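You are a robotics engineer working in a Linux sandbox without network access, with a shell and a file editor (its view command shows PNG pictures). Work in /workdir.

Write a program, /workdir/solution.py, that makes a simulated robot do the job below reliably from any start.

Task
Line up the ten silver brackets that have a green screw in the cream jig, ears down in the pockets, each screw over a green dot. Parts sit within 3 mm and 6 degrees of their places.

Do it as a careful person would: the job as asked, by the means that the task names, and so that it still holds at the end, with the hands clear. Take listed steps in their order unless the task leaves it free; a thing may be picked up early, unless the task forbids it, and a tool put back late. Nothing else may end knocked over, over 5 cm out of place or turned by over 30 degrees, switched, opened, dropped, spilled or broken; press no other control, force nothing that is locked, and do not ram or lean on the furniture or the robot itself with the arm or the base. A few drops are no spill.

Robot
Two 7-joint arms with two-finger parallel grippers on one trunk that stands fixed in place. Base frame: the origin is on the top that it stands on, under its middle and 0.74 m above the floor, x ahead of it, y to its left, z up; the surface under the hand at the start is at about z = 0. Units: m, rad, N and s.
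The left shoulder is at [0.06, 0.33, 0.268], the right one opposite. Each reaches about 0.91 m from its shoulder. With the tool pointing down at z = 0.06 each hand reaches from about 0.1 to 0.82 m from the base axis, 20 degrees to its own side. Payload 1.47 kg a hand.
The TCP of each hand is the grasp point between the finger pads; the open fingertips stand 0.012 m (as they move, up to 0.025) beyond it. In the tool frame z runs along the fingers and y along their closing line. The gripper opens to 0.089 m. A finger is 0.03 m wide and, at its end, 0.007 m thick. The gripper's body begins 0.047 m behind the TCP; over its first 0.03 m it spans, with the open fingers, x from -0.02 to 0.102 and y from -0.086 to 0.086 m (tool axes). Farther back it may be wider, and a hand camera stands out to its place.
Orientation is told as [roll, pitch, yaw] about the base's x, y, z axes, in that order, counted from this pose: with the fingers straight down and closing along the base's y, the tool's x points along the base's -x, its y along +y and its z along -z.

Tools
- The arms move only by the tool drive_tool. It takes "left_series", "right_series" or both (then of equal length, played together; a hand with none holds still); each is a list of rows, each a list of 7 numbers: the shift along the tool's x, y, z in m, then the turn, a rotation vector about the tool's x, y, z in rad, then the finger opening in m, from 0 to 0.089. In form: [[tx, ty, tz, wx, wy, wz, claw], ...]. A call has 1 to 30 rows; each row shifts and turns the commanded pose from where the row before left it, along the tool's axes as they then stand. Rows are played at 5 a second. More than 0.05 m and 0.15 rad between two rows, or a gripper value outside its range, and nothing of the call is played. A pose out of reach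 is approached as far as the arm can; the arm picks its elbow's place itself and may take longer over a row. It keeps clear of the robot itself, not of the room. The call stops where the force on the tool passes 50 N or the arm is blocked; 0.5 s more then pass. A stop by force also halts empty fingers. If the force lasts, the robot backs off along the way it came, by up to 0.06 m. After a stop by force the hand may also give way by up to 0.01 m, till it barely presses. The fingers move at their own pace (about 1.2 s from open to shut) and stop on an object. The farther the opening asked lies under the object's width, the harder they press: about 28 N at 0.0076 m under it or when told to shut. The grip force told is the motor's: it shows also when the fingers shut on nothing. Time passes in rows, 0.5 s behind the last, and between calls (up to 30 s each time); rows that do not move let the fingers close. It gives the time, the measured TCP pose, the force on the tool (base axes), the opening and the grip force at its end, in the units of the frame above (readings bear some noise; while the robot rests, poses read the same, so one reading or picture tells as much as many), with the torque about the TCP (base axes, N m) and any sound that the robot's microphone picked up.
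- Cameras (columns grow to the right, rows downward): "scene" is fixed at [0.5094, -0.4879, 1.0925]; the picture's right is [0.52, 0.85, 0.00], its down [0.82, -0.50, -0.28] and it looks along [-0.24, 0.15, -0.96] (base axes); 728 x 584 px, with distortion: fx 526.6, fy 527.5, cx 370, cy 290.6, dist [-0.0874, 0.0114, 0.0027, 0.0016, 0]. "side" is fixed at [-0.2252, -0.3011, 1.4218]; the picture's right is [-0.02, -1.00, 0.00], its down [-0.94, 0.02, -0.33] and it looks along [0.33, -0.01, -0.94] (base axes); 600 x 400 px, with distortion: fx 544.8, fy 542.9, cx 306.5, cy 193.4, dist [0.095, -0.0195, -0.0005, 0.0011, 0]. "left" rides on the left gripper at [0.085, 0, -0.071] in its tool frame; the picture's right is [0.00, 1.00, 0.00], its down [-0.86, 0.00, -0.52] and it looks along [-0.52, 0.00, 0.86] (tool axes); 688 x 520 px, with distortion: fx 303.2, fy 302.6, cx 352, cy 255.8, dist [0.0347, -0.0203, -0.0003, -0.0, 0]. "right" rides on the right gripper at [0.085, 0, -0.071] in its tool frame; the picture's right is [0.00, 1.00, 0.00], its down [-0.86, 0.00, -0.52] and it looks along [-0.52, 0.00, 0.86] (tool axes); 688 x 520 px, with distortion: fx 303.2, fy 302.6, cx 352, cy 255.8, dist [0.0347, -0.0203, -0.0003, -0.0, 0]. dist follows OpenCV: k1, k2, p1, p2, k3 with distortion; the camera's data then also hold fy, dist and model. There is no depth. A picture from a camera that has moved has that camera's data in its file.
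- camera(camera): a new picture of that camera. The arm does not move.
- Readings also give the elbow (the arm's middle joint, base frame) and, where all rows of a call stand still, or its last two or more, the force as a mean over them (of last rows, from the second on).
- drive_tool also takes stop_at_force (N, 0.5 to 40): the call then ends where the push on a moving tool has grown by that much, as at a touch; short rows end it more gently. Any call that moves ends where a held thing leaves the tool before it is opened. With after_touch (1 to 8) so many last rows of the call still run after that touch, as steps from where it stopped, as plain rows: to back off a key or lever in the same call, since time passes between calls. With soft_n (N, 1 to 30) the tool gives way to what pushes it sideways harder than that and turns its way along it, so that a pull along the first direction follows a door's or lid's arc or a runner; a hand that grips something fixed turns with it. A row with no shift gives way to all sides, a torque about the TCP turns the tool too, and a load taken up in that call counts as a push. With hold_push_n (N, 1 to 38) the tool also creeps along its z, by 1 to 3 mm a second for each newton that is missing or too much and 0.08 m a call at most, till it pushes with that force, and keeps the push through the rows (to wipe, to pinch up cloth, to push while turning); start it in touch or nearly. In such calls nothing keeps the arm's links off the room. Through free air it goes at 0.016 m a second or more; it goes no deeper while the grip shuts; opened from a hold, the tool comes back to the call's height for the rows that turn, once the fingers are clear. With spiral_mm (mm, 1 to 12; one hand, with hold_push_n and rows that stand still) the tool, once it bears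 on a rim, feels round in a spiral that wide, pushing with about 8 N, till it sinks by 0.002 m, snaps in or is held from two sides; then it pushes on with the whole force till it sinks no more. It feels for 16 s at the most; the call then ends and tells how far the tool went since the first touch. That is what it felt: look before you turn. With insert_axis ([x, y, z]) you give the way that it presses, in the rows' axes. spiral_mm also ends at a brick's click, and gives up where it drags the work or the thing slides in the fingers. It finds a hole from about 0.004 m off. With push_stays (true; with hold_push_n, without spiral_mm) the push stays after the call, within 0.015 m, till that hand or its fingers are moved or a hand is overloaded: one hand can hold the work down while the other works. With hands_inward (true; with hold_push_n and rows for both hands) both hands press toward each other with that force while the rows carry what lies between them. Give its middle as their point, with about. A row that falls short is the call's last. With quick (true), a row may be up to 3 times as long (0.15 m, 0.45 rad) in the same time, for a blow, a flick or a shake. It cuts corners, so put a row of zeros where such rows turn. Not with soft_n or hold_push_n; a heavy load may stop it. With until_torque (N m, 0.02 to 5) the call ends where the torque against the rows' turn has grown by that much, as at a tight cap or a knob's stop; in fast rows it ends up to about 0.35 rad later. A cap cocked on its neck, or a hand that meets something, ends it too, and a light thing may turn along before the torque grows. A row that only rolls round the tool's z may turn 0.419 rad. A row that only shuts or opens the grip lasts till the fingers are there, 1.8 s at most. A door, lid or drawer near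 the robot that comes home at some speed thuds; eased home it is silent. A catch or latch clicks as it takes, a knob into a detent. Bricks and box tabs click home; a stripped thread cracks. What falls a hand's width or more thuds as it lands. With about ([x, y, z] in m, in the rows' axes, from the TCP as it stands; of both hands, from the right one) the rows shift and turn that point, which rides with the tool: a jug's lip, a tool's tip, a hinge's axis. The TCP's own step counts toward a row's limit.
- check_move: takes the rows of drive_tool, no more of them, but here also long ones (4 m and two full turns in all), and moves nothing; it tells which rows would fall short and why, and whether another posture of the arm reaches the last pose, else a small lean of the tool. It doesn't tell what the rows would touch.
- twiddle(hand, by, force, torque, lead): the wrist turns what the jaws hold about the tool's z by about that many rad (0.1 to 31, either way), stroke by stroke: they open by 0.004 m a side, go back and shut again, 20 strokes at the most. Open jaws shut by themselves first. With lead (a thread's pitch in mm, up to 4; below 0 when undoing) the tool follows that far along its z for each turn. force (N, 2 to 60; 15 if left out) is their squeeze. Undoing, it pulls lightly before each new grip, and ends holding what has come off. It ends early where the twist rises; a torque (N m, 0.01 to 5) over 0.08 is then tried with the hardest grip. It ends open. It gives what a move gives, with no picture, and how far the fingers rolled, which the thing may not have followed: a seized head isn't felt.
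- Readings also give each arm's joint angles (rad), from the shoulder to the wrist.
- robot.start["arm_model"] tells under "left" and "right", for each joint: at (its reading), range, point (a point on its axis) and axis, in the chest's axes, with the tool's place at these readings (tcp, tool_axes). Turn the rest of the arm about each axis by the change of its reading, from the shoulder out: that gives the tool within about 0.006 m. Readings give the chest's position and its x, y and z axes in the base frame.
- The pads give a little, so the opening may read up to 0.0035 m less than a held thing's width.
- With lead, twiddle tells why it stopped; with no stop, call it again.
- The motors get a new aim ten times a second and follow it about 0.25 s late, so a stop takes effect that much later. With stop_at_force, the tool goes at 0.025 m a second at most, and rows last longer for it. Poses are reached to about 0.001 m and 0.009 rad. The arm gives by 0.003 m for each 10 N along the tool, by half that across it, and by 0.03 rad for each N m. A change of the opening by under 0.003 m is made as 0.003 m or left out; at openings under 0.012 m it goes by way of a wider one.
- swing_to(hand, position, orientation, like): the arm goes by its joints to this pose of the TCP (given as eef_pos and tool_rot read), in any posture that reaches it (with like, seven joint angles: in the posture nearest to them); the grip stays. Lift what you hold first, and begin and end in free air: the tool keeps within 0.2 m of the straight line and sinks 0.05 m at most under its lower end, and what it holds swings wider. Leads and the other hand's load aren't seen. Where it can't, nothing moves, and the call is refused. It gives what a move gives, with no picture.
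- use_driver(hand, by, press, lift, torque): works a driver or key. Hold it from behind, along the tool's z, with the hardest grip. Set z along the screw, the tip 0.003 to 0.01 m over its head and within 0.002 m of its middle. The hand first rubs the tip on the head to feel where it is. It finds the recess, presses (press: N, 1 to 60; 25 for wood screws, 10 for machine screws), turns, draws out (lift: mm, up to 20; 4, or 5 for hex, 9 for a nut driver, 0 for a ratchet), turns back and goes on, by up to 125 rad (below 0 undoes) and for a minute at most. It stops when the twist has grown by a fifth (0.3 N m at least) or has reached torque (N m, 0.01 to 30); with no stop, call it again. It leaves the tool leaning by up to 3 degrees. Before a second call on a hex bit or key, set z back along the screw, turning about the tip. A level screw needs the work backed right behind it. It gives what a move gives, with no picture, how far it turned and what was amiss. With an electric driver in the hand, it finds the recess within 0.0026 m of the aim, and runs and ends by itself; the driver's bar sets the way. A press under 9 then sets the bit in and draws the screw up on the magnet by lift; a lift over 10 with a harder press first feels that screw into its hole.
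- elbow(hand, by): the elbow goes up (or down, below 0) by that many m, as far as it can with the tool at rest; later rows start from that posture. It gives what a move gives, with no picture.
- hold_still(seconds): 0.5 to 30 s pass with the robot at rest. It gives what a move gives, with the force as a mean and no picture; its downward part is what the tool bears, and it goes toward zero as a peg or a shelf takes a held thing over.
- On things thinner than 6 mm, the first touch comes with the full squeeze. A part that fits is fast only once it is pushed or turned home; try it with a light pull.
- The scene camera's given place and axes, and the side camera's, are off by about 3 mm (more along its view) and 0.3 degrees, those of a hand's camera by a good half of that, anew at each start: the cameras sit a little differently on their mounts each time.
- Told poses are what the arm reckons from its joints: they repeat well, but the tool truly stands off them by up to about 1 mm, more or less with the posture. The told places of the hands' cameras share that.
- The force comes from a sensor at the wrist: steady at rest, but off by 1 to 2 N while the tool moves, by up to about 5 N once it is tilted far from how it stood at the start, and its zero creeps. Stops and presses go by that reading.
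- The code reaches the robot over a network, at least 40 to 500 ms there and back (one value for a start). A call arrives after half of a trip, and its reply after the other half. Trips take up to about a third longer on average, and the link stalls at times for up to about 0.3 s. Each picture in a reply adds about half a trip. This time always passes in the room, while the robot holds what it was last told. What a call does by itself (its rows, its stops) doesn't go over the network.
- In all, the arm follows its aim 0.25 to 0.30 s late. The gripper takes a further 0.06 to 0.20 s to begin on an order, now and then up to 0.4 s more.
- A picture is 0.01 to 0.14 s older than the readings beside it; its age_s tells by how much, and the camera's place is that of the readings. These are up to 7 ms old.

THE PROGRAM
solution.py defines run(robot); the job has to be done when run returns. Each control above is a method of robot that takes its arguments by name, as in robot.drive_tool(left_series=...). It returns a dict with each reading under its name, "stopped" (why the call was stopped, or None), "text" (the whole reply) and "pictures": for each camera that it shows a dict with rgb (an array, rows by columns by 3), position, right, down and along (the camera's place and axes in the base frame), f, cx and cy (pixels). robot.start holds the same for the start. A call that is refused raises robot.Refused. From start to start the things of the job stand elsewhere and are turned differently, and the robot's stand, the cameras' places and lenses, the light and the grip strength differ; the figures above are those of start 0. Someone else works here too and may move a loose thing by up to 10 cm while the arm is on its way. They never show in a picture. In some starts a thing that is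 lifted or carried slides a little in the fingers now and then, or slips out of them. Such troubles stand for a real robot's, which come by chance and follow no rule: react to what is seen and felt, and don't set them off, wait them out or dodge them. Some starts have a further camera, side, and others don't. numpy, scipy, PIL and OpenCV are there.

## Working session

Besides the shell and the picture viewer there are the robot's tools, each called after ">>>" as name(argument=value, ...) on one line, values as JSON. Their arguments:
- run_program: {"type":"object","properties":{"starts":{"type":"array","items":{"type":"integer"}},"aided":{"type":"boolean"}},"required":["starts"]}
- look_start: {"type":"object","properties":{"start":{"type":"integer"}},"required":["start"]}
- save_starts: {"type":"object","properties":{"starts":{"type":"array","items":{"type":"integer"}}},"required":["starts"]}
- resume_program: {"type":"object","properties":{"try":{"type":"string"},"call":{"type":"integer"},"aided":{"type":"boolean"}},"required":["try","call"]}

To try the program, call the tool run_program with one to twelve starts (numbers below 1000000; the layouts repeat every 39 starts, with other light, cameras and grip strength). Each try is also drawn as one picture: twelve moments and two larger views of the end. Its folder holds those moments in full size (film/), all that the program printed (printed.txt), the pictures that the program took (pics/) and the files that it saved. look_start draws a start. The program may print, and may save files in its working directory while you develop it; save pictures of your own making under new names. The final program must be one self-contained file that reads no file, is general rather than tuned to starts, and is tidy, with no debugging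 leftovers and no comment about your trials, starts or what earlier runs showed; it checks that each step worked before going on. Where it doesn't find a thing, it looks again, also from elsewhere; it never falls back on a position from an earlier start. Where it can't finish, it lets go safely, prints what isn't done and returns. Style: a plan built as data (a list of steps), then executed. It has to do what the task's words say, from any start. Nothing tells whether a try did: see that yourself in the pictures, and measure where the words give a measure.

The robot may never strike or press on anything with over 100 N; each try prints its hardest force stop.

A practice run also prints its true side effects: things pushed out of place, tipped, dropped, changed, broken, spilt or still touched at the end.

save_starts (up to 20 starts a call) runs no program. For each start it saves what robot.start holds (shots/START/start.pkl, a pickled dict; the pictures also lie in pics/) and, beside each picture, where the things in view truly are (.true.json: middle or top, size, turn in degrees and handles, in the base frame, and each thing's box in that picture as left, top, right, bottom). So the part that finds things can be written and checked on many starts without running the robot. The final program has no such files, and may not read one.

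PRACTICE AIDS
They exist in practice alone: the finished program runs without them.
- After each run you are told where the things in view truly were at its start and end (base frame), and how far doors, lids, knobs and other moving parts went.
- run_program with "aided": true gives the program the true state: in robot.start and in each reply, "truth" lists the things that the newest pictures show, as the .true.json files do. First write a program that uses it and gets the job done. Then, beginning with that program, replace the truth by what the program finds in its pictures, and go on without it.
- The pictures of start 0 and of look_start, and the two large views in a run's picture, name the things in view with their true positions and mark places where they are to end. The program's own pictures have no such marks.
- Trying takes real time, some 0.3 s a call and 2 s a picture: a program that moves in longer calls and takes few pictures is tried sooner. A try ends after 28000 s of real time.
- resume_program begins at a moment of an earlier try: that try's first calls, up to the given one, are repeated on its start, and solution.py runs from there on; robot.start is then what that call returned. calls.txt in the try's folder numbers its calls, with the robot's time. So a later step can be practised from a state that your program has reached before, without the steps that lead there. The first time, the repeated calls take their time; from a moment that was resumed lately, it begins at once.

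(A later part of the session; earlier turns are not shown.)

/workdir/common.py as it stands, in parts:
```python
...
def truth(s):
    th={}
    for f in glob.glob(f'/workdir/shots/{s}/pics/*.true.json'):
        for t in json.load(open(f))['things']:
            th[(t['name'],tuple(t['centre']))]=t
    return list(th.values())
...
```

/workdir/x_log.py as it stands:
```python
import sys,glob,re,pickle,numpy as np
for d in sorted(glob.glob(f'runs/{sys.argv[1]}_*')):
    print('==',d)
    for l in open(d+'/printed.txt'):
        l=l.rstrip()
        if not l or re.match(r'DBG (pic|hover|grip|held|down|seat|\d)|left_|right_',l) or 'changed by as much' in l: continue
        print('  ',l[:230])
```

View /workdir/runs/012_start5/film.png

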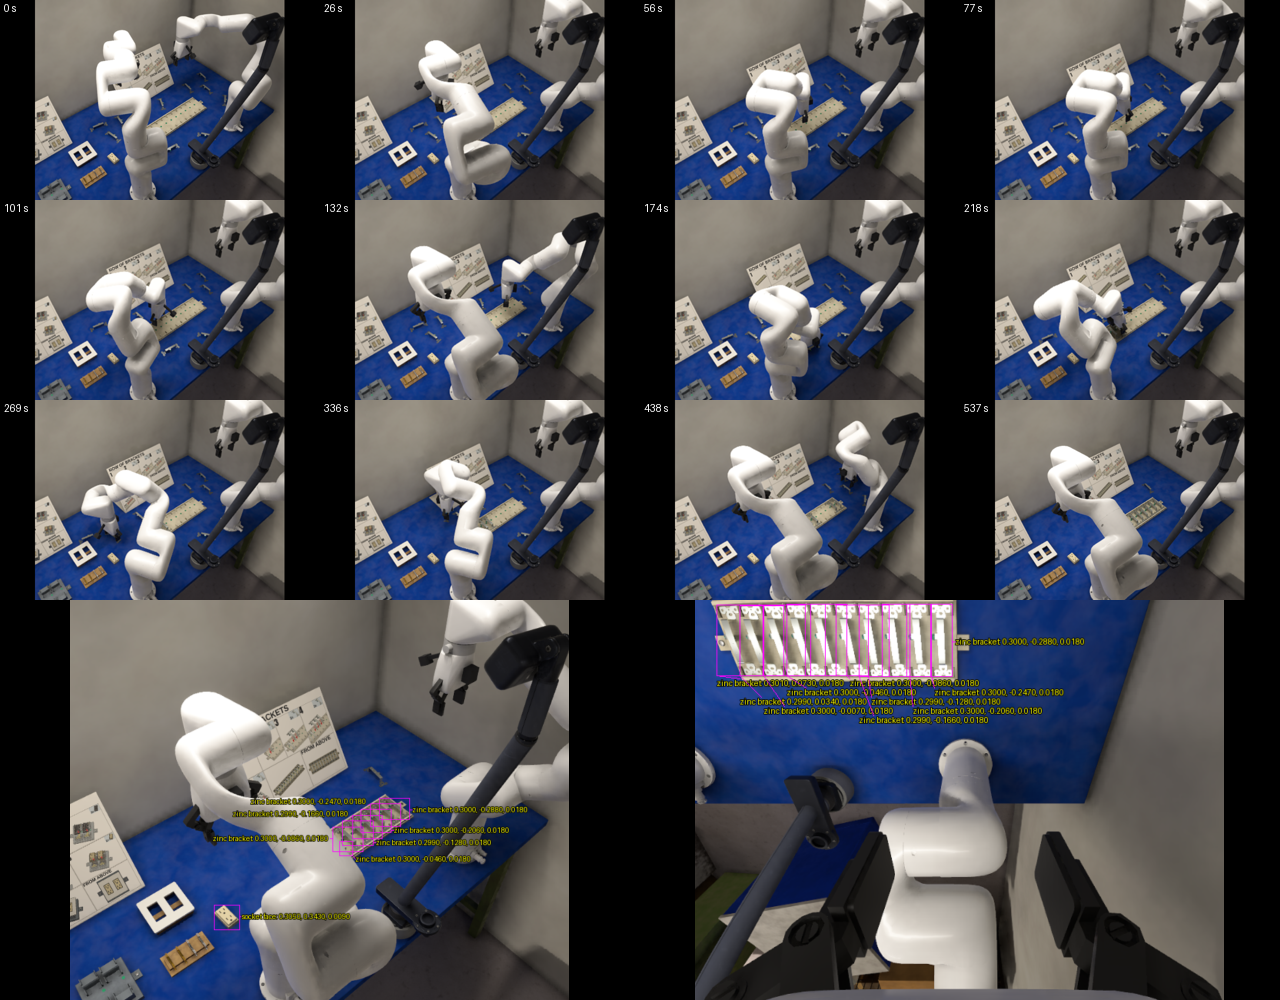

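```bash
cd /workdir && python3 x_log.py 012 | cut -c1-260 | head -120
```

```text
== runs/012_start1
   DBG swing right True [ 0.92 -0.1  -0.55  2.82 -0.36 -0.01  2.3 ] [ 1.24  0.02 -0.99  2.77 -0.7  -0.3   2.53] [ 0.93  0.01 -0.66  2.78 -0.65 -0.29  2.48] 0.02 None 0.0804 [ 0.4522 -0.1356  0.1039]
   DBG swing right True [ 1.42  0.08 -1.25  2.74 -0.87 -0.53  2.58] [ 1.82  0.27 -1.53  2.79 -1.3  -0.84  2.7 ] [ 1.83  0.19 -1.54  2.8  -1.29 -0.77  2.66] 0.022 None 0.0804 [ 0.327  -0.0471  0.1242]
   seat bracket 3 of 10: the bracket does not lie as it was seen before
   DBG failure at [ 0.4807 -0.3548  0.0689] time: 174.9
   seat bracket 6 of 10: the left arm has no room to go down
   DBG failure at [0.1344 0.0729 0.0725] time: 292.8
   le
   All ten brackets lie in their pockets.
== runs/012_start2
   All ten brackets lie in their pockets.
== runs/012_start3
   DBG swing right True [-0.19 -0.14  0.19  2.33 -0.01  0.23 -0.68] [ 0.12  0.02 -0.13  2.31 -0.42 -0.11 -0.65] [-0.19  0.02  0.18  2.31 -0.44 -0.11 -0.64] 0.023 None 0.08 [ 0.6571 -0.2935  0.2863]
   seat bracket 4 of 10: the bracket does not lie as it was seen before
   DBG failure at [ 0.2187 -0.3795  0.0691] time: 182.2
   seat bracket 5 of 10: the right arm has no room to go down
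   DBG failure at [ 0.3628 -0.4847  0.0683] time: 244.6
   DBG swing left True [ 1.98 -0.59  0.84  2.56  2.5  -0.96 -1.72] [ 1.79 -1.05  0.76  2.41  2.46 -0.89 -1.55] [ 2.19 -0.79  0.67  2.48  2.12 -1.17 -1.19] 0.094 None 0.0672 [-0.0632  0.1127  0.4717]
   All ten brackets lie in their pockets.
== runs/012_start4
   All ten brackets lie in their pockets.
== runs/012_start5
   DBG swing left True [ 0.45  0.04  0.5   2.52 -0.03  0.58  0.57] [ 0.06  0.01  0.89  2.47 -0.    0.66  1.33] [0.46 0.01 0.48 2.47 0.   0.65 1.32] 0.029 None 0.0889 [0.2974 0.0025 0.0923]
   DBG swing left True [0.46 0.01 0.48 2.47 0.   0.65 1.32] [-0.34 -0.02  1.28  2.42  0.03  0.73  2.08] [ 0.46 -0.01  0.48  2.42  0.01  0.72  2.1 ] 0.058 None 0.0889 [ 0.3061 -0.001   0.11  ]
   DBG swing left True [ 0.46 -0.01  0.48  2.42  0.01  0.72  2.1 ] [ 0.06 -0.01  0.88  2.42  0.02  0.73  2.09] [ 0.46 -0.01  0.48  2.42  0.01  0.73  2.1 ] 0.029 None 0.0889 [ 0.3061 -0.0011  0.1109]
   DBG swing left True [ 0.46 -0.01  0.48  2.42  0.01  0.73  2.1 ] [-0.14 -0.02  1.08  2.42  0.02  0.73  2.09] [ 0.46 -0.01  0.48  2.42  0.01  0.73  2.1 ] 0.043 None 0.0889 [ 0.3061 -0.0011  0.1108]
   DBG swing left True [ 0.46 -0.01  0.48  2.42  0.01  0.73  2.1 ] [ 0.14 -0.01  0.8   2.42  0.02  0.73  2.09] [ 0.46 -0.01  0.48  2.42  0.01  0.73  2.09] 0.023 None 0.0889 [ 0.3059 -0.0011  0.112 ]
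   DBG swing left True [ 0.46 -0.01  0.48  2.42  0.01  0.73  2.09] [-0.02 -0.02  0.96  2.42  0.02  0.73  2.09] [ 0.46 -0.01  0.48  2.42  0.01  0.73  2.09] 0.035 None 0.0889 [ 0.3059 -0.0011  0.1119]
   DBG swing left True [ 0.46 -0.01  0.48  2.42  0.01  0.73  2.09] [ 0.11 -0.02  0.82  2.42  0.02  0.73  2.09] [ 0.46 -0.01  0.48  2.42  0.01  0.73  2.09] 0.024 None 0.0889 [ 0.3059 -0.0011  0.1119]
   DBG swing left True [ 0.46 -0.01  0.48  2.42  0.01  0.73  2.09] [-0.   -0.02  0.93  2.42  0.02  0.73  2.09] [ 0.46 -0.01  0.48  2.42  0.01  0.73  2.09] 0.033 None 0.0889 [ 0.3059 -0.0011  0.1119]
   DBG swing left True [ 0.46 -0.01  0.48  2.42  0.01  0.73  2.09] [ 0.05 -0.01  0.88  2.42  0.01  0.73  2.29] [ 0.45 -0.01  0.48  2.42  0.01  0.72  2.3 ] 0.029 None 0.0889 [ 0.3063 -0.0013  0.1107]
   DBG swing left True [ 0.45 -0.01  0.48  2.42  0.01  0.72  2.3 ] [-0.36 -0.01  1.29  2.42  0.01  0.73  2.49] [ 0.45 -0.    0.48  2.42  0.    0.72  2.5 ] 0.059 None 0.0889 [ 0.3067 -0.0015  0.1094]
   DBG swing left True [ 0.45 -0.01  0.48  2.42  0.    0.72  2.5 ] [ 0.04 -0.01  0.89  2.42  0.01  0.72  2.5 ] [ 0.45 -0.01  0.48  2.42  0.    0.72  2.5 ] 0.029 None 0.0889 [ 0.3067 -0.0016  0.1105]
   DBG swing left True [ 0.45 -0.01  0.48  2.42  0.    0.72  2.5 ] [-0.16 -0.01  1.09  2.42  0.01  0.73  2.49] [ 0.45 -0.01  0.48  2.42  0.    0.72  2.5 ] 0.045 None 0.0889 [ 0.3067 -0.0016  0.1105]
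   DBG swing left True [ 0.45 -0.01  0.48  2.42  0.    0.72  2.5 ] [ 0.13 -0.01  0.8   2.42  0.01  0.73  2.5 ] [ 0.45 -0.01  0.48  2.42  0.    0.72  2.5 ] 0.023 None 0.0889 [ 0.3067 -0.0016  0.1105]
   DBG swing left True [ 0.45 -0.01  0.48  2.42  0.    0.72  2.5 ] [-0.04 -0.01  0.97  2.42  0.01  0.73  2.49] [ 0.45 -0.01  0.48  2.42  0.    0.72  2.5 ] 0.036 None 0.0889 [ 0.3067 -0.0016  0.1105]
   DBG swing left True [ 0.45 -0.01  0.48  2.42  0.    0.72  2.5 ] [ 0.1  -0.01  0.83  2.42  0.01  0.73  2.5 ] [ 0.45 -0.01  0.48  2.42  0.    0.72  2.5 ] 0.025 None 0.0889 [ 0.3067 -0.0016  0.1105]
   DBG swing left True [ 0.45 -0.01  0.48  2.42  0.    0.72  2.5 ] [-0.01 -0.01  0.94  2.42  0.01  0.73  2.49] [ 0.45 -0.01  0.48  2.42  0.    0.72  2.5 ] 0.034 None 0.0889 [ 0.3067 -0.0016  0.1105]
   DBG swing left True [ 0.45 -0.01  0.48  2.42  0.    0.72  2.5 ] [ 0.09 -0.03  0.84  2.42  0.05  0.73  2.6 ] [ 0.45 -0.02  0.48  2.42  0.03  0.73  2.62] 0.025 None 0.0889 [ 0.3078 -0.0041  0.1182]
   DBG drv stop [ 0.  -0.2 -0.6] [0.  0.  0.3] stopped in row 3 (left hand): the held thing left the tool; the commanded pose is now the measured one [-0.2, 0.2, -0.3] 0.0565
   seat bracket 5 of 10: the bracket left the fingers as it was lifted
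   DBG failure at [0.515  0.3845 0.0696] time: 303.8
   DBG swing right True [-0.85 -1.06  0.71  1.82 -0.95  0.36 -0.87] [-1.19 -1.1   1.05  1.81 -1.26 -0.21 -1.11] [-0.81 -0.46  1.29  1.81 -1.86  0.43 -1.09] 0.148 None 0.0799 [0.5701 0.0329 0.5758]
   DBG swing right True [-1.72 -1.13  1.5   2.49 -1.9  -1.26 -0.14] [-1.68 -1.21  1.41  2.69 -1.88 -1.32  0.35] [-1.66 -1.13  1.41  2.68 -1.92 -1.25  0.38] 0.022 None 0.0677 [ 0.2998 -0.2865  0.069 ]
   DBG swing right True [-1.66 -1.11  1.4   2.69 -1.92 -1.23  0.39] [-1.23 -0.99  1.13  2.74 -1.8  -1.32 -0.18] [-1.18 -0.91  1.11  2.73 -1.84 -1.23 -0.15] 0.023 None 0.0803 [ 0.3084 -0.1635  0.1481]
   DBG swing right True [-1.18 -0.91  1.11  2.73 -1.84 -1.23 -0.15] [-0.81 -0.88  0.86  2.78 -1.67 -1.41 -0.74] [-0.74 -0.83  0.81  2.78 -1.7  -1.33 -0.73] 0.022 None 0.0803 [ 0.2591 -0.066   0.2411]
   DBG swing right True [-0.74 -0.83  0.81  2.78 -1.7  -1.33 -0.73] [-0.54 -1.13  1.12  2.75 -1.86 -1.39 -1.37] [-0.49 -1.04  1.1   2.74 -1.91 -1.3  -1.34] 0.025 None 0.0803 [ 0.1389 -0.07    0.1382]
   DBG swing right True [-0.49 -1.04  1.1   2.74 -1.91 -1.3  -1.34] [-0.27 -1.39  1.38  2.73 -2.06 -1.36 -2.01] [-0.25 -1.28  1.39  2.72 -2.1  -1.28 -1.95] 0.029 None 0.0803 [ 0.0886 -0.1491  0.0724]
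   DBG swing right True [-1.08 -0.89  1.11  2.58 -2.36 -1.   -2.34] [-1.38 -1.36  1.43  2.53 -2.   -1.3  -2.31] [-1.38 -1.26  1.45  2.52 -2.06 -1.22 -2.26] 0.026 None 0.0673 [ 0.2992 -0.2415  0.0716]
   All ten brackets lie in their pockets.
== runs/012_start6
   seat bracket 5 of 10: the right arm has no room to go down
   DBG failure at [ 0.2497 -0.3771  0.069 ] time: 206.4
   DBG swing right True [ 1.14 -0.18 -0.87  2.52  1.01 -0.96 -0.18] [ 1.43  0.02 -1.04  2.45  0.18 -0.97 -0.23] [ 1.13  0.01 -0.74  2.45  0.18 -0.97 -0.23] 0.021 None 0.0795 [ 0.6001 -0.1512  0.4355]
   DBG swing right False [ 1.46  0.14 -0.78  2.22  1.57  0.16  0.17] [ 1.63 -0.05 -1.03  2.45  2.16 -0.21  1.32] [ 1.46  0.14 -0.78  2.22  1.57  0.16  0.17] 0.228 None 0.0673 [ 0.5334 -0.0029  0.2091]
   DBG swing right False [ 1.45  0.14 -0.78  2.22  1.57  0.16  0.17] [ 1.52  0.04 -0.88  2.33  1.86 -0.03  0.74] [ 1.45  0.14 -0.78  2.22  1.57  0.16  0.17] 0.126 None 0.0673 [ 0.5338 -0.0028  0.2089]
   seat bracket 9 of 10: no further bracket with a green screw was found
   DBG failure at [ 0.2502 -0.4916  0.3396] time: 675.4
   seat bracket 9 of 10: no further bracket with a green screw was found
   DBG failure at [ 0.2503 -0.681   0.3397] time: 1081.7
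   seat bracket 9 of 10: no further bracket with a green screw was found
   DBG failure at [ 0.2499 -0.5536  0.34  ] time: 1489.0
   seat bracket 9 of 10: no further bracket with a green screw was found
   DBG failure at [ 0.2501 -0.5404  0.3399] time: 1871.8
== runs/012_start7
   DBG swing right False [ 1.78  0.23 -2.38  2.4  -1.38 -0.1   0.8 ] [ 2.13  0.36 -2.32  2.63 -1.95 -0.39  1.01] [ 1.78  0.23 -2.38  2.4  -1.38 -0.1   0.8 ] 0.283 None 0.0672 [ 0.5417 -0.5495  0.2693]
   DBG swing right False [ 1.93  0.39 -2.36  2.5  -1.53 -0.19 -0.28] [ 2.14  0.49 -2.17  2.64 -1.97 -0.49  0.51] [ 1.93  0.39 -2.36  2.5  -1.53 -0.19 -0.28] 0.213 None 0.0672 [ 0.5384 -0.4366  0.2561]
   DBG swing right False [ 2.11  0.54 -1.98  2.54 -2.05 -0.39  0.97] [ 2.09  0.34 -1.64  2.57 -1.76 -0.26  0.97] [ 2.11  0.48 -1.89  2.55 -1.95 -0.36  0.95] 0.088 stopped (right hand): the force on the tool passed its limit at 50 N (
   DBG swing right False [ 2.11  0.48 -1.89  2.55 -1.95 -0.36  0.95] [ 1.98  0.37 -1.67  2.55 -1.82 -0.19  0.93] [ 2.11  0.37 -1.83  2.55 -1.88 -0.2   0.94] 0.019 stopped (right hand): the force on the tool passed its limit at 59 N (
   DBG swing left False [ 0.01 -0.62  0.41  2.23  0.02  1.63  0.14] [ 0.04 -0.27  0.82  2.36  0.04  1.25  0.28] [ 0.01 -0.36  0.73  2.29  0.03  1.37  0.25] 0.053 stopped (left hand): the force on the tool passed its limit at 123 N (t
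   DBG swing left False [ 0.01 -0.36  0.73  2.29  0.03  1.37  0.25] [ 0.03 -0.22  0.9   2.35  0.04  1.2   0.31] [ 0.02 -0.3   0.77  2.25  0.02  1.34  0.29] 0.067 stopped (left hand): the force on the tool passed its limit at 66 N (th
   DBG swing left False [ 0.02 -0.3   0.77  2.25  0.03  1.34  0.28] [ 0.03 -0.21  0.88  2.31  0.04  1.22  0.32] [ 0.04 -0.25  0.82  2.21 -0.02  1.31  0.35] 0.053 stopped (left hand): the force on the tool passed its limit at 78 N (th
   DBG swing left False [ 0.04 -0.26  0.82  2.22 -0.01  1.31  0.34] [ 0.04 -0.18  0.92  2.29  0.01  1.2   0.36] [ 0.04 -0.21  0.85  2.19 -0.04  1.3   0.39] 0.052 stopped (left hand): the force on the tool passed its limit at 61 N (th
   seat bracket 9 of 10: the left arm found no way to its next posture
   DBG failure at [0.3101 0.049  0.2222] time: 461.1
   DBG swing left False [ 0.05 -0.21  0.85  2.19 -0.04  1.29  0.39] [ 0.03 -0.23  0.78  2.42  0.21  0.89  0.17] [ 0.06 -0.24  0.83  2.22  0.01  1.2   0.38] 0.072 stopped (left hand): the force on the tool passed its limit at 60 N (th
   DBG swing left False [ 0.06 -0.24  0.82  2.23  0.02  1.19  0.37] [ 0.03 -0.23  0.78  2.42  0.21  0.89  0.17] [ 0.07 -0.26  0.81  2.25  0.05  1.12  0.37] 0.068 stopped (left hand): the force on the tool passed its limit at 65 N (th
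   DBG swing left False [ 0.07 -0.26  0.8   2.25  0.05  1.12  0.36] [ 0.05 -0.24  0.79  2.34  0.13  1.01  0.26] [ 0.02 -0.28  0.85  2.27  0.08  1.08  0.37] 0.033 stopped (left hand): the force on the tool passed its limit at 54 N (th
   DBG swing left True [ 0.03 -0.28  0.84  2.27  0.09  1.07  0.36] [ 0.03 -0.26  0.81  2.34  0.15  0.98  0.26] [ 0.04 -0.29  0.83  2.29  0.1   1.03  0.34] 0.031 None 0.0912 [0.3285 0.0186 0.2164]
   DBG swing left False [ 0.04 -0.29  0.83  2.29  0.1   1.03  0.34] [-0.01 -0.25  0.79  2.44  0.23  0.9   0.63] [ 0.02 -0.28  0.83  2.29  0.11  1.02  0.4 ] 0.068 stopped (left hand): the force on the tool passed its limit at 54 N (th
   DBG swing left False [ 0.03 -0.29  0.82  2.29  0.12  1.02  0.39] [-0.01 -0.25  0.79  2.44  0.23  0.9   0.63] [ 0.   -0.3   0.82  2.32  0.16  0.98  0.55] 0.062 stopped (left hand): the force on the tool passed its limit at 62 N (th
   DBG swing left False [ 0.   -0.3   0.82  2.32  0.17  0.97  0.55] [-0.01 -0.25  0.79  2.44  0.23  0.9   0.63] [-0.01 -0.3   0.82  2.31  0.17  0.98  0.6 ] 0.06 stopped (left hand): the force on the tool passed its limit at 56 N (the
   DBG swing left False [-0.01 -0.3   0.81  2.32  0.18  0.98  0.6 ] [-0.01 -0.25  0.79  2.44  0.23  0.9   0.63] [-0.01 -0.28  0.81  2.3   0.16  1.    0.64] 0.058 stopped (left hand): the force on the tool passed its limit at 81 N (th
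   DBG swing left False [-0.01 -0.28  0.8   2.31  0.17  0.99  0.64] [-0.02 -0.29  0.79  2.46  0.26  0.91  1.09] [-0.04 -0.3   0.82  2.31  0.17  1.01  0.85] 0.061 stopped (left hand): the force on the tool passed its limit at 61 N (th
   DBG swing left False [-0.04 -0.3   0.81  2.31  0.17  1.    0.86] [-0.02 -0.29  0.79  2.46  0.26  0.91  1.09] [-0.06 -0.29  0.83  2.29  0.15  1.04  0.97] 0.059 stopped (left hand): the force on the tool passed its limit at 59 N (th
   DBG swing left False [-0.06 -0.3   0.82  2.3   0.16  1.03  0.96] [-0.02 -0.29  0.79  2.46  0.26  0.91  1.09] [-0.07 -0.28  0.83  2.28  0.13  1.07  1.03] 0.058 stopped (left hand): the force on the tool passed its limit at 87 N (th
   DBG swing left True [-0.06 -0.29  0.82  2.29  0.15  1.05  1.02] [-0.04 -0.29  0.81  2.38  0.21  0.98  1.05] [-0.07 -0.26  0.82  2.28  0.13  1.08  1.05] 0.027 None 0.0915 [0.3486 0.0501 0.2091]
   DBG swing left False [-0.07 -0.26  0.82  2.28  0.13  1.08  1.05] [-0.02 -0.29  0.79  2.46  0.26  0.91  1.09] [-0.08 -0.23  0.84  2.25  0.1   1.11  1.08] 0.056 stopped (left hand): the force on the tool passed its limit at 87 N (th
   DBG swing left False [-0.08 -0.24  0.83  2.26  0.11  1.1   1.09] [-0.02 -0.39  0.8   2.52  0.35  0.93  2.13] [-0.07 -0.25  0.83  2.25  0.14  1.15  1.56] 0.091 stopped (left hand): the force on the tool passed its limit at 62 N (th
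   DBG swing left False [-0.07 -0.26  0.83  2.26  0.14  1.15  1.56] [-0.04 -0.33  0.81  2.39  0.25  1.04  1.85] [-0.03 -0.29  0.79  2.27  0.16  1.14  1.75] 0.035 stopped (left hand): the force on the tool passed its limit at 58 N (th
   DBG swing left False [-0.03 -0.3   0.79  2.28  0.18  1.14  1.76] [-0.02 -0.34  0.8   2.4   0.26  1.03  1.94] [-0.03 -0.32  0.8   2.28  0.2   1.13  1.85] 0.035 stopped (left hand): the force on the tool passed its limit at 58 N (th
   DBG swing left False [-0.03 -0.34  0.79  2.29  0.21  1.13  1.86] [-0.02 -0.36  0.8   2.4   0.28  1.03  2.  ] [-0.03 -0.36  0.79  2.3   0.23  1.12  1.92] 0.035 stopped (left hand): the force on the tool passed its limit at 57 N (th
   DBG swing left False [-0.03 -0.36  0.79  2.31  0.24  1.11  1.92] [ 0.01 -0.41  0.8   2.53  0.36  0.94  2.65] [-0.01 -0.39  0.78  2.32  0.24  1.1   2.18] 0.07 stopped (left hand): the force on the tool passed its limit at 67 N (the
   DBG swing left False [-0.01 -0.39  0.78  2.32  0.24  1.1   2.19] [ 0.01 -0.41  0.8   2.53  0.36  0.94  2.65] [ 0.   -0.43  0.78  2.35  0.26  1.06  2.39] 0.075 stopped (left hand): the force on the tool passed its limit at 62 N (th
   DBG swing left False [ 0.   -0.43  0.78  2.35  0.27  1.06  2.39] [ 0.01 -0.41  0.8   2.53  0.36  0.94  2.65] [-0.02 -0.44  0.8   2.35  0.27  1.06  2.48] 0.075 stopped (left hand): the force on the tool passed its limit at 61 N (th
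   DBG swing left False [-0.01 -0.44  0.79  2.35  0.29  1.05  2.48] [-0.   -0.42  0.79  2.44  0.32  0.99  2.56] [-0.03 -0.44  0.81  2.34  0.28  1.07  2.53] 0.038 stopped (left hand): the force on the tool passed its limit at 56 N (th
   DBG swing left True [-0.02 -0.45  0.8   2.35  0.29  1.06  2.53] [-0.24 -0.64  0.99  2.42  0.56  1.13  2.66] [-0.26 -0.65  0.99  2.34  0.51  1.19  2.66] 0.026 None 0.0891 [0.3054 0.0402 0.2305]
   DBG swing left False [-0.26 -0.65  0.99  2.34  0.51  1.19  2.66] [-0.46 -0.84  1.18  2.48  0.82  1.21  2.8 ] [-0.31 -0.67  1.02  2.32  0.52  1.23  2.66] 0.075 stopped (left hand): the force on the tool passed its limit at 72 N (th
   DBG swing left False [-0.3  -0.67  1.01  2.33  0.54  1.23  2.66] [-0.38 -0.75  1.1   2.4   0.68  1.22  2.73] [-0.38 -0.7   1.05  2.3   0.57  1.3   2.65] 0.037 stopped (left hand): the force on the tool passed its limit at 65 N (th
   DBG swing left False [-0.38 -0.71  1.05  2.3   0.58  1.29  2.66] [-0.42 -0.77  1.11  2.39  0.7   1.25  2.73] [-0.4  -0.71  1.06  2.29  0.59  1.32  2.67] 0.038 stopped (left hand): the force on the tool passed its limit at 61 N (th
   DBG swing left False [-0.4  -0.72  1.06  2.29  0.6   1.31  2.67] [-0.43 -0.78  1.12  2.39  0.71  1.26  2.73] [-0.44 -0.72  1.08  2.27  0.6   1.34  2.66] 0.039 stopped (left hand): the force on the tool passed its limit at 71 N (th
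   DBG swing left False [-0.43 -0.72  1.07  2.28  0.61  1.34  2.66] [-0.43 -0.64  1.15  2.34  0.61  1.19  0.74] [-0.39 -0.69  1.03  2.33  0.63  1.19  1.18] 0.048 stopped (left hand): the force on the tool passed its limit at 62 N (th
   DBG swing left False [-0.39 -0.68  1.04  2.33  0.62  1.19  1.18] [-0.42 -0.62  1.13  2.37  0.62  1.11 -0.01] [-0.4  -0.62  1.02  2.33  0.62  1.15  0.43] 0.056 stopped (left hand): the force on the tool passed its limit at 65 N (th
   DBG swing left False [-0.4  -0.62  1.02  2.32  0.61  1.14  0.41] [-0.41 -0.6   1.09  2.35  0.61  1.11 -0.12] [-0.4  -0.57  1.05  2.31  0.59  1.14  0.  ] 0.02 stopped (left hand): the force on the tool passed its limit at 50 N (the
   DBG swing left False [-0.41 -0.55  1.08  2.3   0.57  1.15 -0.36] [-0.42 -0.56  1.17  2.37  0.61  1.07 -0.79] [-0.42 -0.54  1.1   2.28  0.56  1.16 -0.55] 0.041 stopped (left hand): the force on the tool passed its limit at 67 N (th
   DBG swing left False [-0.41 -0.54  1.09  2.28  0.56  1.16 -0.56] [-0.38 -0.56  1.19  2.43  0.61  1.04 -1.67] [-0.41 -0.53  1.12  2.26  0.51  1.19 -0.87] 0.091 stopped (left hand): the force on the tool passed its limit at 58 N (th
   DBG swing left False [-0.4  -0.53  1.11  2.26  0.51  1.18 -0.88] [-0.38 -0.56  1.19  2.43  0.61  1.04 -1.67] [-0.41 -0.56  1.14  2.24  0.49  1.2  -0.95] 0.075 stopped (left hand): the force on the tool passed its limit at 50 N (th
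   DBG swing left False [-0.4  -0.55  1.13  2.25  0.5   1.19 -0.96] [-0.39 -0.56  1.16  2.34  0.55  1.11 -1.32] [-0.42 -0.56  1.16  2.22  0.46  1.22 -1.02] 0.039 stopped (left hand): the force on the tool passed its limit at 60 N (th
   DBG swing left False [-0.4  -0.56  1.15  2.22  0.46  1.21 -1.04] [-0.39 -0.56  1.17  2.33  0.54  1.12 -1.36] [-0.42 -0.57  1.18  2.21  0.44  1.23 -1.04] 0.039 stopped (left hand): the force on the tool passed its limit at 80 N (th
   DBG swing left False [-0.4  -0.56  1.15  2.22  0.45  1.22 -1.09] [-0.33 -0.59  1.15  2.46  0.62  1.05 -2.19] [-0.4  -0.6   1.15  2.21  0.45  1.24 -1.2 ] 0.079 stopped (left hand): the force on the tool passed its limit at 61 N (th
   DBG swing left False [-0.4  -0.6   1.15  2.21  0.45  1.24 -1.21] [-0.37 -0.59  1.15  2.33  0.54  1.14 -1.7 ] [-0.4  -0.64  1.16  2.2   0.44  1.27 -1.31] 0.045 stopped (left hand): the force on the tool passed its limit at 92 N (th
   DBG swing left False [-0.39 -0.62  1.14  2.21  0.45  1.25 -1.34] [-0.36 -0.61  1.14  2.33  0.54  1.15 -1.76] [-0.38 -0.63  1.12  2.21  0.43  1.25 -1.4 ] 0.05 stopped (left hand): the force on the tool passed its limit at 70 N (the
   DBG swing left False [-0.37 -0.62  1.11  2.21  0.43  1.25 -1.44] [-0.36 -0.61  1.13  2.29  0.49  1.18 -1.69] [-0.35 -0.6   1.11  2.21  0.39  1.24 -1.45] 0.035 stopped (left hand): the force on the tool passed its limit at 60 N (th
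   DBG swing left False [-0.34 -0.61  1.1   2.2   0.39  1.24 -1.45] [-0.67 -0.58  1.45  2.28  0.58  1.03 -1.05] [-0.46 -0.58  1.22  2.15  0.4   1.23 -1.23] 0.087 stopped (left hand): the force on the tool passed its limit at 57 N (th
   DBG swing left False [-0.45 -0.58  1.21  2.16  0.4   1.22 -1.24] [-0.63 -0.57  1.41  2.22  0.53  1.08 -1.04] [-0.58 -0.57  1.35  2.11  0.43  1.21 -1.03] 0.046 stopped (left hand): the force on the tool passed its limit at 76 N (th
   DBG swing left False [-0.58 -0.56  1.36  2.11  0.43  1.2  -1.04] [-0.69 -0.56  1.47  2.17  0.52  1.11 -0.94] [-0.61 -0.55  1.38  2.1   0.44  1.2  -0.96] 0.043 stopped (left hand): the force on the tool passed its limit at 69 N (th
   DBG swing left False [-0.61 -0.55  1.38  2.11  0.44  1.18 -0.96] [-0.68 -0.55  1.46  2.16  0.51  1.11 -0.9 ] [-0.66 -0.5   1.41  2.09  0.44  1.18 -0.91] 0.033 stopped (left hand): the force on the tool passed its limit at 67 N (th
   seat bracket 9 of 10: the left arm found no way to its next posture
   DBG failure at [ 0.3418 -0.0214  0.2203] time: 574.5
   lefException ignored on flushing sys.stdout:
BrokenPipeError: [Errno 32] Broken pipe
```

```bash
cd /workdir && head -c 1500 runs/012_start2/calls.txt; echo; cat runs/012_start2/printed.txt | head -40; python3 - <<'E'
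from common import *
for t in truth(7): print(t['name'],t['centre'],t['size'],t['yaw'])
E
```

```text
1 1.9 s swing_to
2 3.6 s swing_to
3 5.2 s swing_to
4 6.6 s swing_to
5 8.9 s swing_to
6 10.4 s swing_to
7 11.5 s hold_still
8 11.7 s camera
9 14.8 s swing_to
10 16.0 s hold_still
11 16.2 s camera
12 18.2 s swing_to
13 19.4 s swing_to
14 20.7 s hold_still
15 20.9 s camera
16 23.9 s swing_to
17 25.3 s swing_to
18 28.3 s swing_to
19 29.5 s hold_still
20 29.6 s camera
21 32.9 s swing_to
22 34.0 s hold_still
23 34.2 s camera
24 38.2 s swing_to
25 40.4 s swing_to
26 41.9 s swing_to
27 43.3 s swing_to
28 44.5 s hold_still
29 44.7 s camera
30 47.5 s swing_to
31 48.7 s hold_still
32 48.9 s camera
33 52.1 s swing_to
34 55.2 s swing_to
35 56.4 s hold_still
36 56.6 s camera
37 58.5 s swing_to
38 59.7 s hold_still
39 59.9 s camera
40 62.8 s swing_to
41 65.0 s swing_to
42 66.4 s swing_to
43 67.8 s swing_to
44 69.2 s swing_to
45 70.7 s swing_to
46 71.9 s hold_still
47 72.1 s camera
48 75.0 s swing_to
49 76.2 s hold_still
50 76.4 s camera
51 79.2 s swing_to
52 80.4 s hold_still
53 80.6 s camera
54 83.9 s swing_to
55 87.0 s swing_to
56 88.2 s hold_still
57 88.4 s camera
58 93.2 s swing_to
59 95.2 s swing_to
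60 97.2 s swing_to
61 98.4 s hold_still
62 98.6 s camera
63 101.2 s swing_to
64 103.3 s swing_to
65 105.3 s swing_to
66 107.2 s swing_to
67 108.4 s hold_still
68 108.6 s camera
69 110.5 s drive_tool
70 112.7 s swing_to
71 113.9 s hold_still
72 114.1 s camera
73 116.4 s drive_tool
74 118.3 s drive_tool
75 119.6 s drive_tool
76 121.0 s drive_tool
77 122.3 s swing_to
78 123.4 s swing_to
79 124
DBG pic 0 11.5
DBG pic 1 16.0
DBG pic 2 20.7
DBG pic 3 29.5
DBG pic 4 34.0
DBG pic 5 44.5
DBG pic 6 48.7
DBG pic 7 56.4
DBG pic 8 59.7
DBG pic 9 71.9
DBG pic 10 76.2
DBG pic 11 80.4
DBG pic 12 88.2
DBG pic 13 98.4
DBG pic 14 108.4
DBG 108.4 right 0 0.066 0.0 1.2 [ 0.469 -0.114]
DBG pic 15 113.9
DBG hover 0.97 [ 0.4689 -0.1136  0.0011] 56.9 0.0008 0.0 True
DBG grip 0.0001 0.0672 26.2 [0.0, -0.2, 0.2]
DBG pic 16 126.9
DBG held 0.79 [ 0.3 -0.  -0.1] [ 0.  -3.9  0. ] jig [ 0.5  0.1 -0. ] [0 2 3 4]
DBG drv stop [ 0.4 -0.1 -1.7] [0.1 0.1 0. ] stopped in row 4 (right hand): the force on the tool changed by as much as was asked; the commanded pose now l [-0.2, -0.2, 0.7] 0.0672
DBG down 0.0017 stopped in row 4 (right hand): the force on the tool changed by as much as was asked; the commanded pose now lies on the row's line, as far along as the tool got [-0.2, -0.2, 0.7] 0.0672
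DBG pic 17 134.0
DBG seat 0.94 [ 0.1 -0.   1.3] [ 0.2 -0.1 -0.3]
DBG 134.0 right 1 0.066 0.0 1.1 [ 0.441 -0.262]
DBG pic 18 143.1
DBG hover 0.9 [ 0.4405 -0.26    0.0014] 88.3 0.0018 0.0 True
DBG grip 0.0001 0.0672 27.8 [0.0, -0.3, 1.1]
DBG pic 19 155.0
DBG held 0.76 [ 1.   0.1 -0.4] [ 0.  -5.4  0. ] jig [-0.2 -0.1  0.2] [2 1]
DBG drv stop [ 0.8  0.1 -2.6] [ 0.  -0.2 -0.1] stopped in row 4 (right hand): the force on the tool changed by as much as was asked; the commanded pose now l [-0.1, -0.2, 0.5] 0.0672
DBG down 0.0027 stopped in row 4 (right hand): the force on the tool changed by as much as was asked; the commanded pose now lies on the row's line, as far along as the tool got [-0.1, -0.2, 0.5] 0.0672
DBG pic 20 161.9
DBG seat 0.59 [0.4 0.5 1.4] [-1.9 -0.5 -0. ]
DBG 161.9 right 2 0.0116 -15.0 3.3 [ 0.079 -0.04 ]
DBG pic 21 170.3
DBG hover 0.89 [ 0.0812 -0.0402  0.0013] 83.9 0.0053 0.0 True
DBG grip -0.0005 0.0112 25.9 [0.4, -0.3, 0.7]
DBG pic 22 182.2
zinc bracket [0.13, 0.003, 0.01] [0.106, 0.033, 0.02] 43.0
zinc bracket [0.335, -0.22, 0.01] [0.106, 0.033, 0.02] 177.0
zinc bracket [0.444, -0.001, 0.01] [0.106, 0.033, 0.02] -93.0
zinc bracket [0.005, -0.143, 0.01] [0.106, 0.033, 0.02] -155.0
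zinc bracket [0.351, 0.02, 0.01] [0.106, 0.033, 0.02] 38.0
zinc bracket [0.325, -0.408, 0.01] [0.106, 0.033, 0.02] -170.0
zinc bracket [0.351, -0.469, 0.01] [0.106, 0.033, 0.02] -1.0
zinc bracket [0.486, -0.611, 0.01] [0.106, 0.033, 0.02] 180.0
zinc bracket [0.305, -0.732, 0.01] [0.106, 0.033, 0.02] -22.0
zinc bracket [0.059, -0.679, 0.01] [0.106, 0.033, 0.02] -122.0
bare zinc bracket [0.355, -0.142, 0.01] [0.106, 0.033, 0.02] 3.0
leaflet [0.541, -0.318, 0.133] [0.42, 0.193, 0.265] -92.0
bare zinc bracket [0.355, -0.557, 0.01] [0.106, 0.033, 0.02] 171.0
socket face [0.205, 0.143, 0.009] [0.063, 0.034, 0.018] 5.0
wall plate [0.33, 0.258, 0.021] [0.12, 0.116, 0.006] -90.0
tinned contact [0.18, 0.233, 0.015] [0.048, 0.004, 0.018] 0.0
```

```bash
cd /workdir && ls -la --time-style=full-iso src && grep -n "LEAFLET" src/*.py
```

```text
total 96
drwxr-xr-x 2 agent agent  4096 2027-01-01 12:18:58.273189703 +0000 .
drwxr-xr-x 8 agent agent  4096 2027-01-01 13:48:08.903062559 +0000 ..
-rw-r--r-- 1 agent agent   777 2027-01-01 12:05:59.171268466 +0000 a_head.py
-rw-r--r-- 1 agent agent  7112 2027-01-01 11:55:20.122757603 +0000 b_kin.py
-rw-r--r-- 1 agent agent  4892 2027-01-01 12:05:59.193967852 +0000 c_body.py
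-rw-r--r-- 1 agent agent  6328 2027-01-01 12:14:29.941775587 +0000 d_view.py
-rw-r--r-- 1 agent agent  3924 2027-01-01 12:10:09.994918769 +0000 e_room.py
-rw-r--r-- 1 agent agent  6343 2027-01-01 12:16:18.990857725 +0000 f_paths.py
-rw-r--r-- 1 agent agent  3902 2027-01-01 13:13:07.605953045 +0000 g_rig.py
-rw-r--r-- 1 agent agent  5022 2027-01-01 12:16:18.990996446 +0000 h_jig.py
-rw-r--r-- 1 agent agent  8355 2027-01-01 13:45:48.453656852 +0000 i_bracket.py
-rw-r--r-- 1 agent agent  3890 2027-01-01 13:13:07.606151765 +0000 m_mover.py
-rw-r--r-- 1 agent agent  4046 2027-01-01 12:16:18.993933108 +0000 n_grips.py
-rw-r--r-- 1 agent agent 12117 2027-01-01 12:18:58.273189703 +0000 p_job.py
-rw-r--r-- 1 agent agent  1228 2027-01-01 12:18:58.274629754 +0000 x_plan.py
src/e_room.py:4:LEAFLET_HEIGHT, LEAFLET_DEPTH = 0.265, 0.193
src/e_room.py:49:        fronts = np.maximum(self.x[len(solid) - 1] - CELL * depth, self.far - LEAFLET_DEPTH - 0.04)
src/e_room.py:64:        over_slope = ((front - x) * LEAFLET_HEIGHT + z * LEAFLET_DEPTH) / np.hypot(LEAFLET_HEIGHT, LEAFLET_DEPTH)
src/e_room.py:65:        before = np.maximum(np.maximum(over_slope, z - LEAFLET_HEIGHT), front - x)
```

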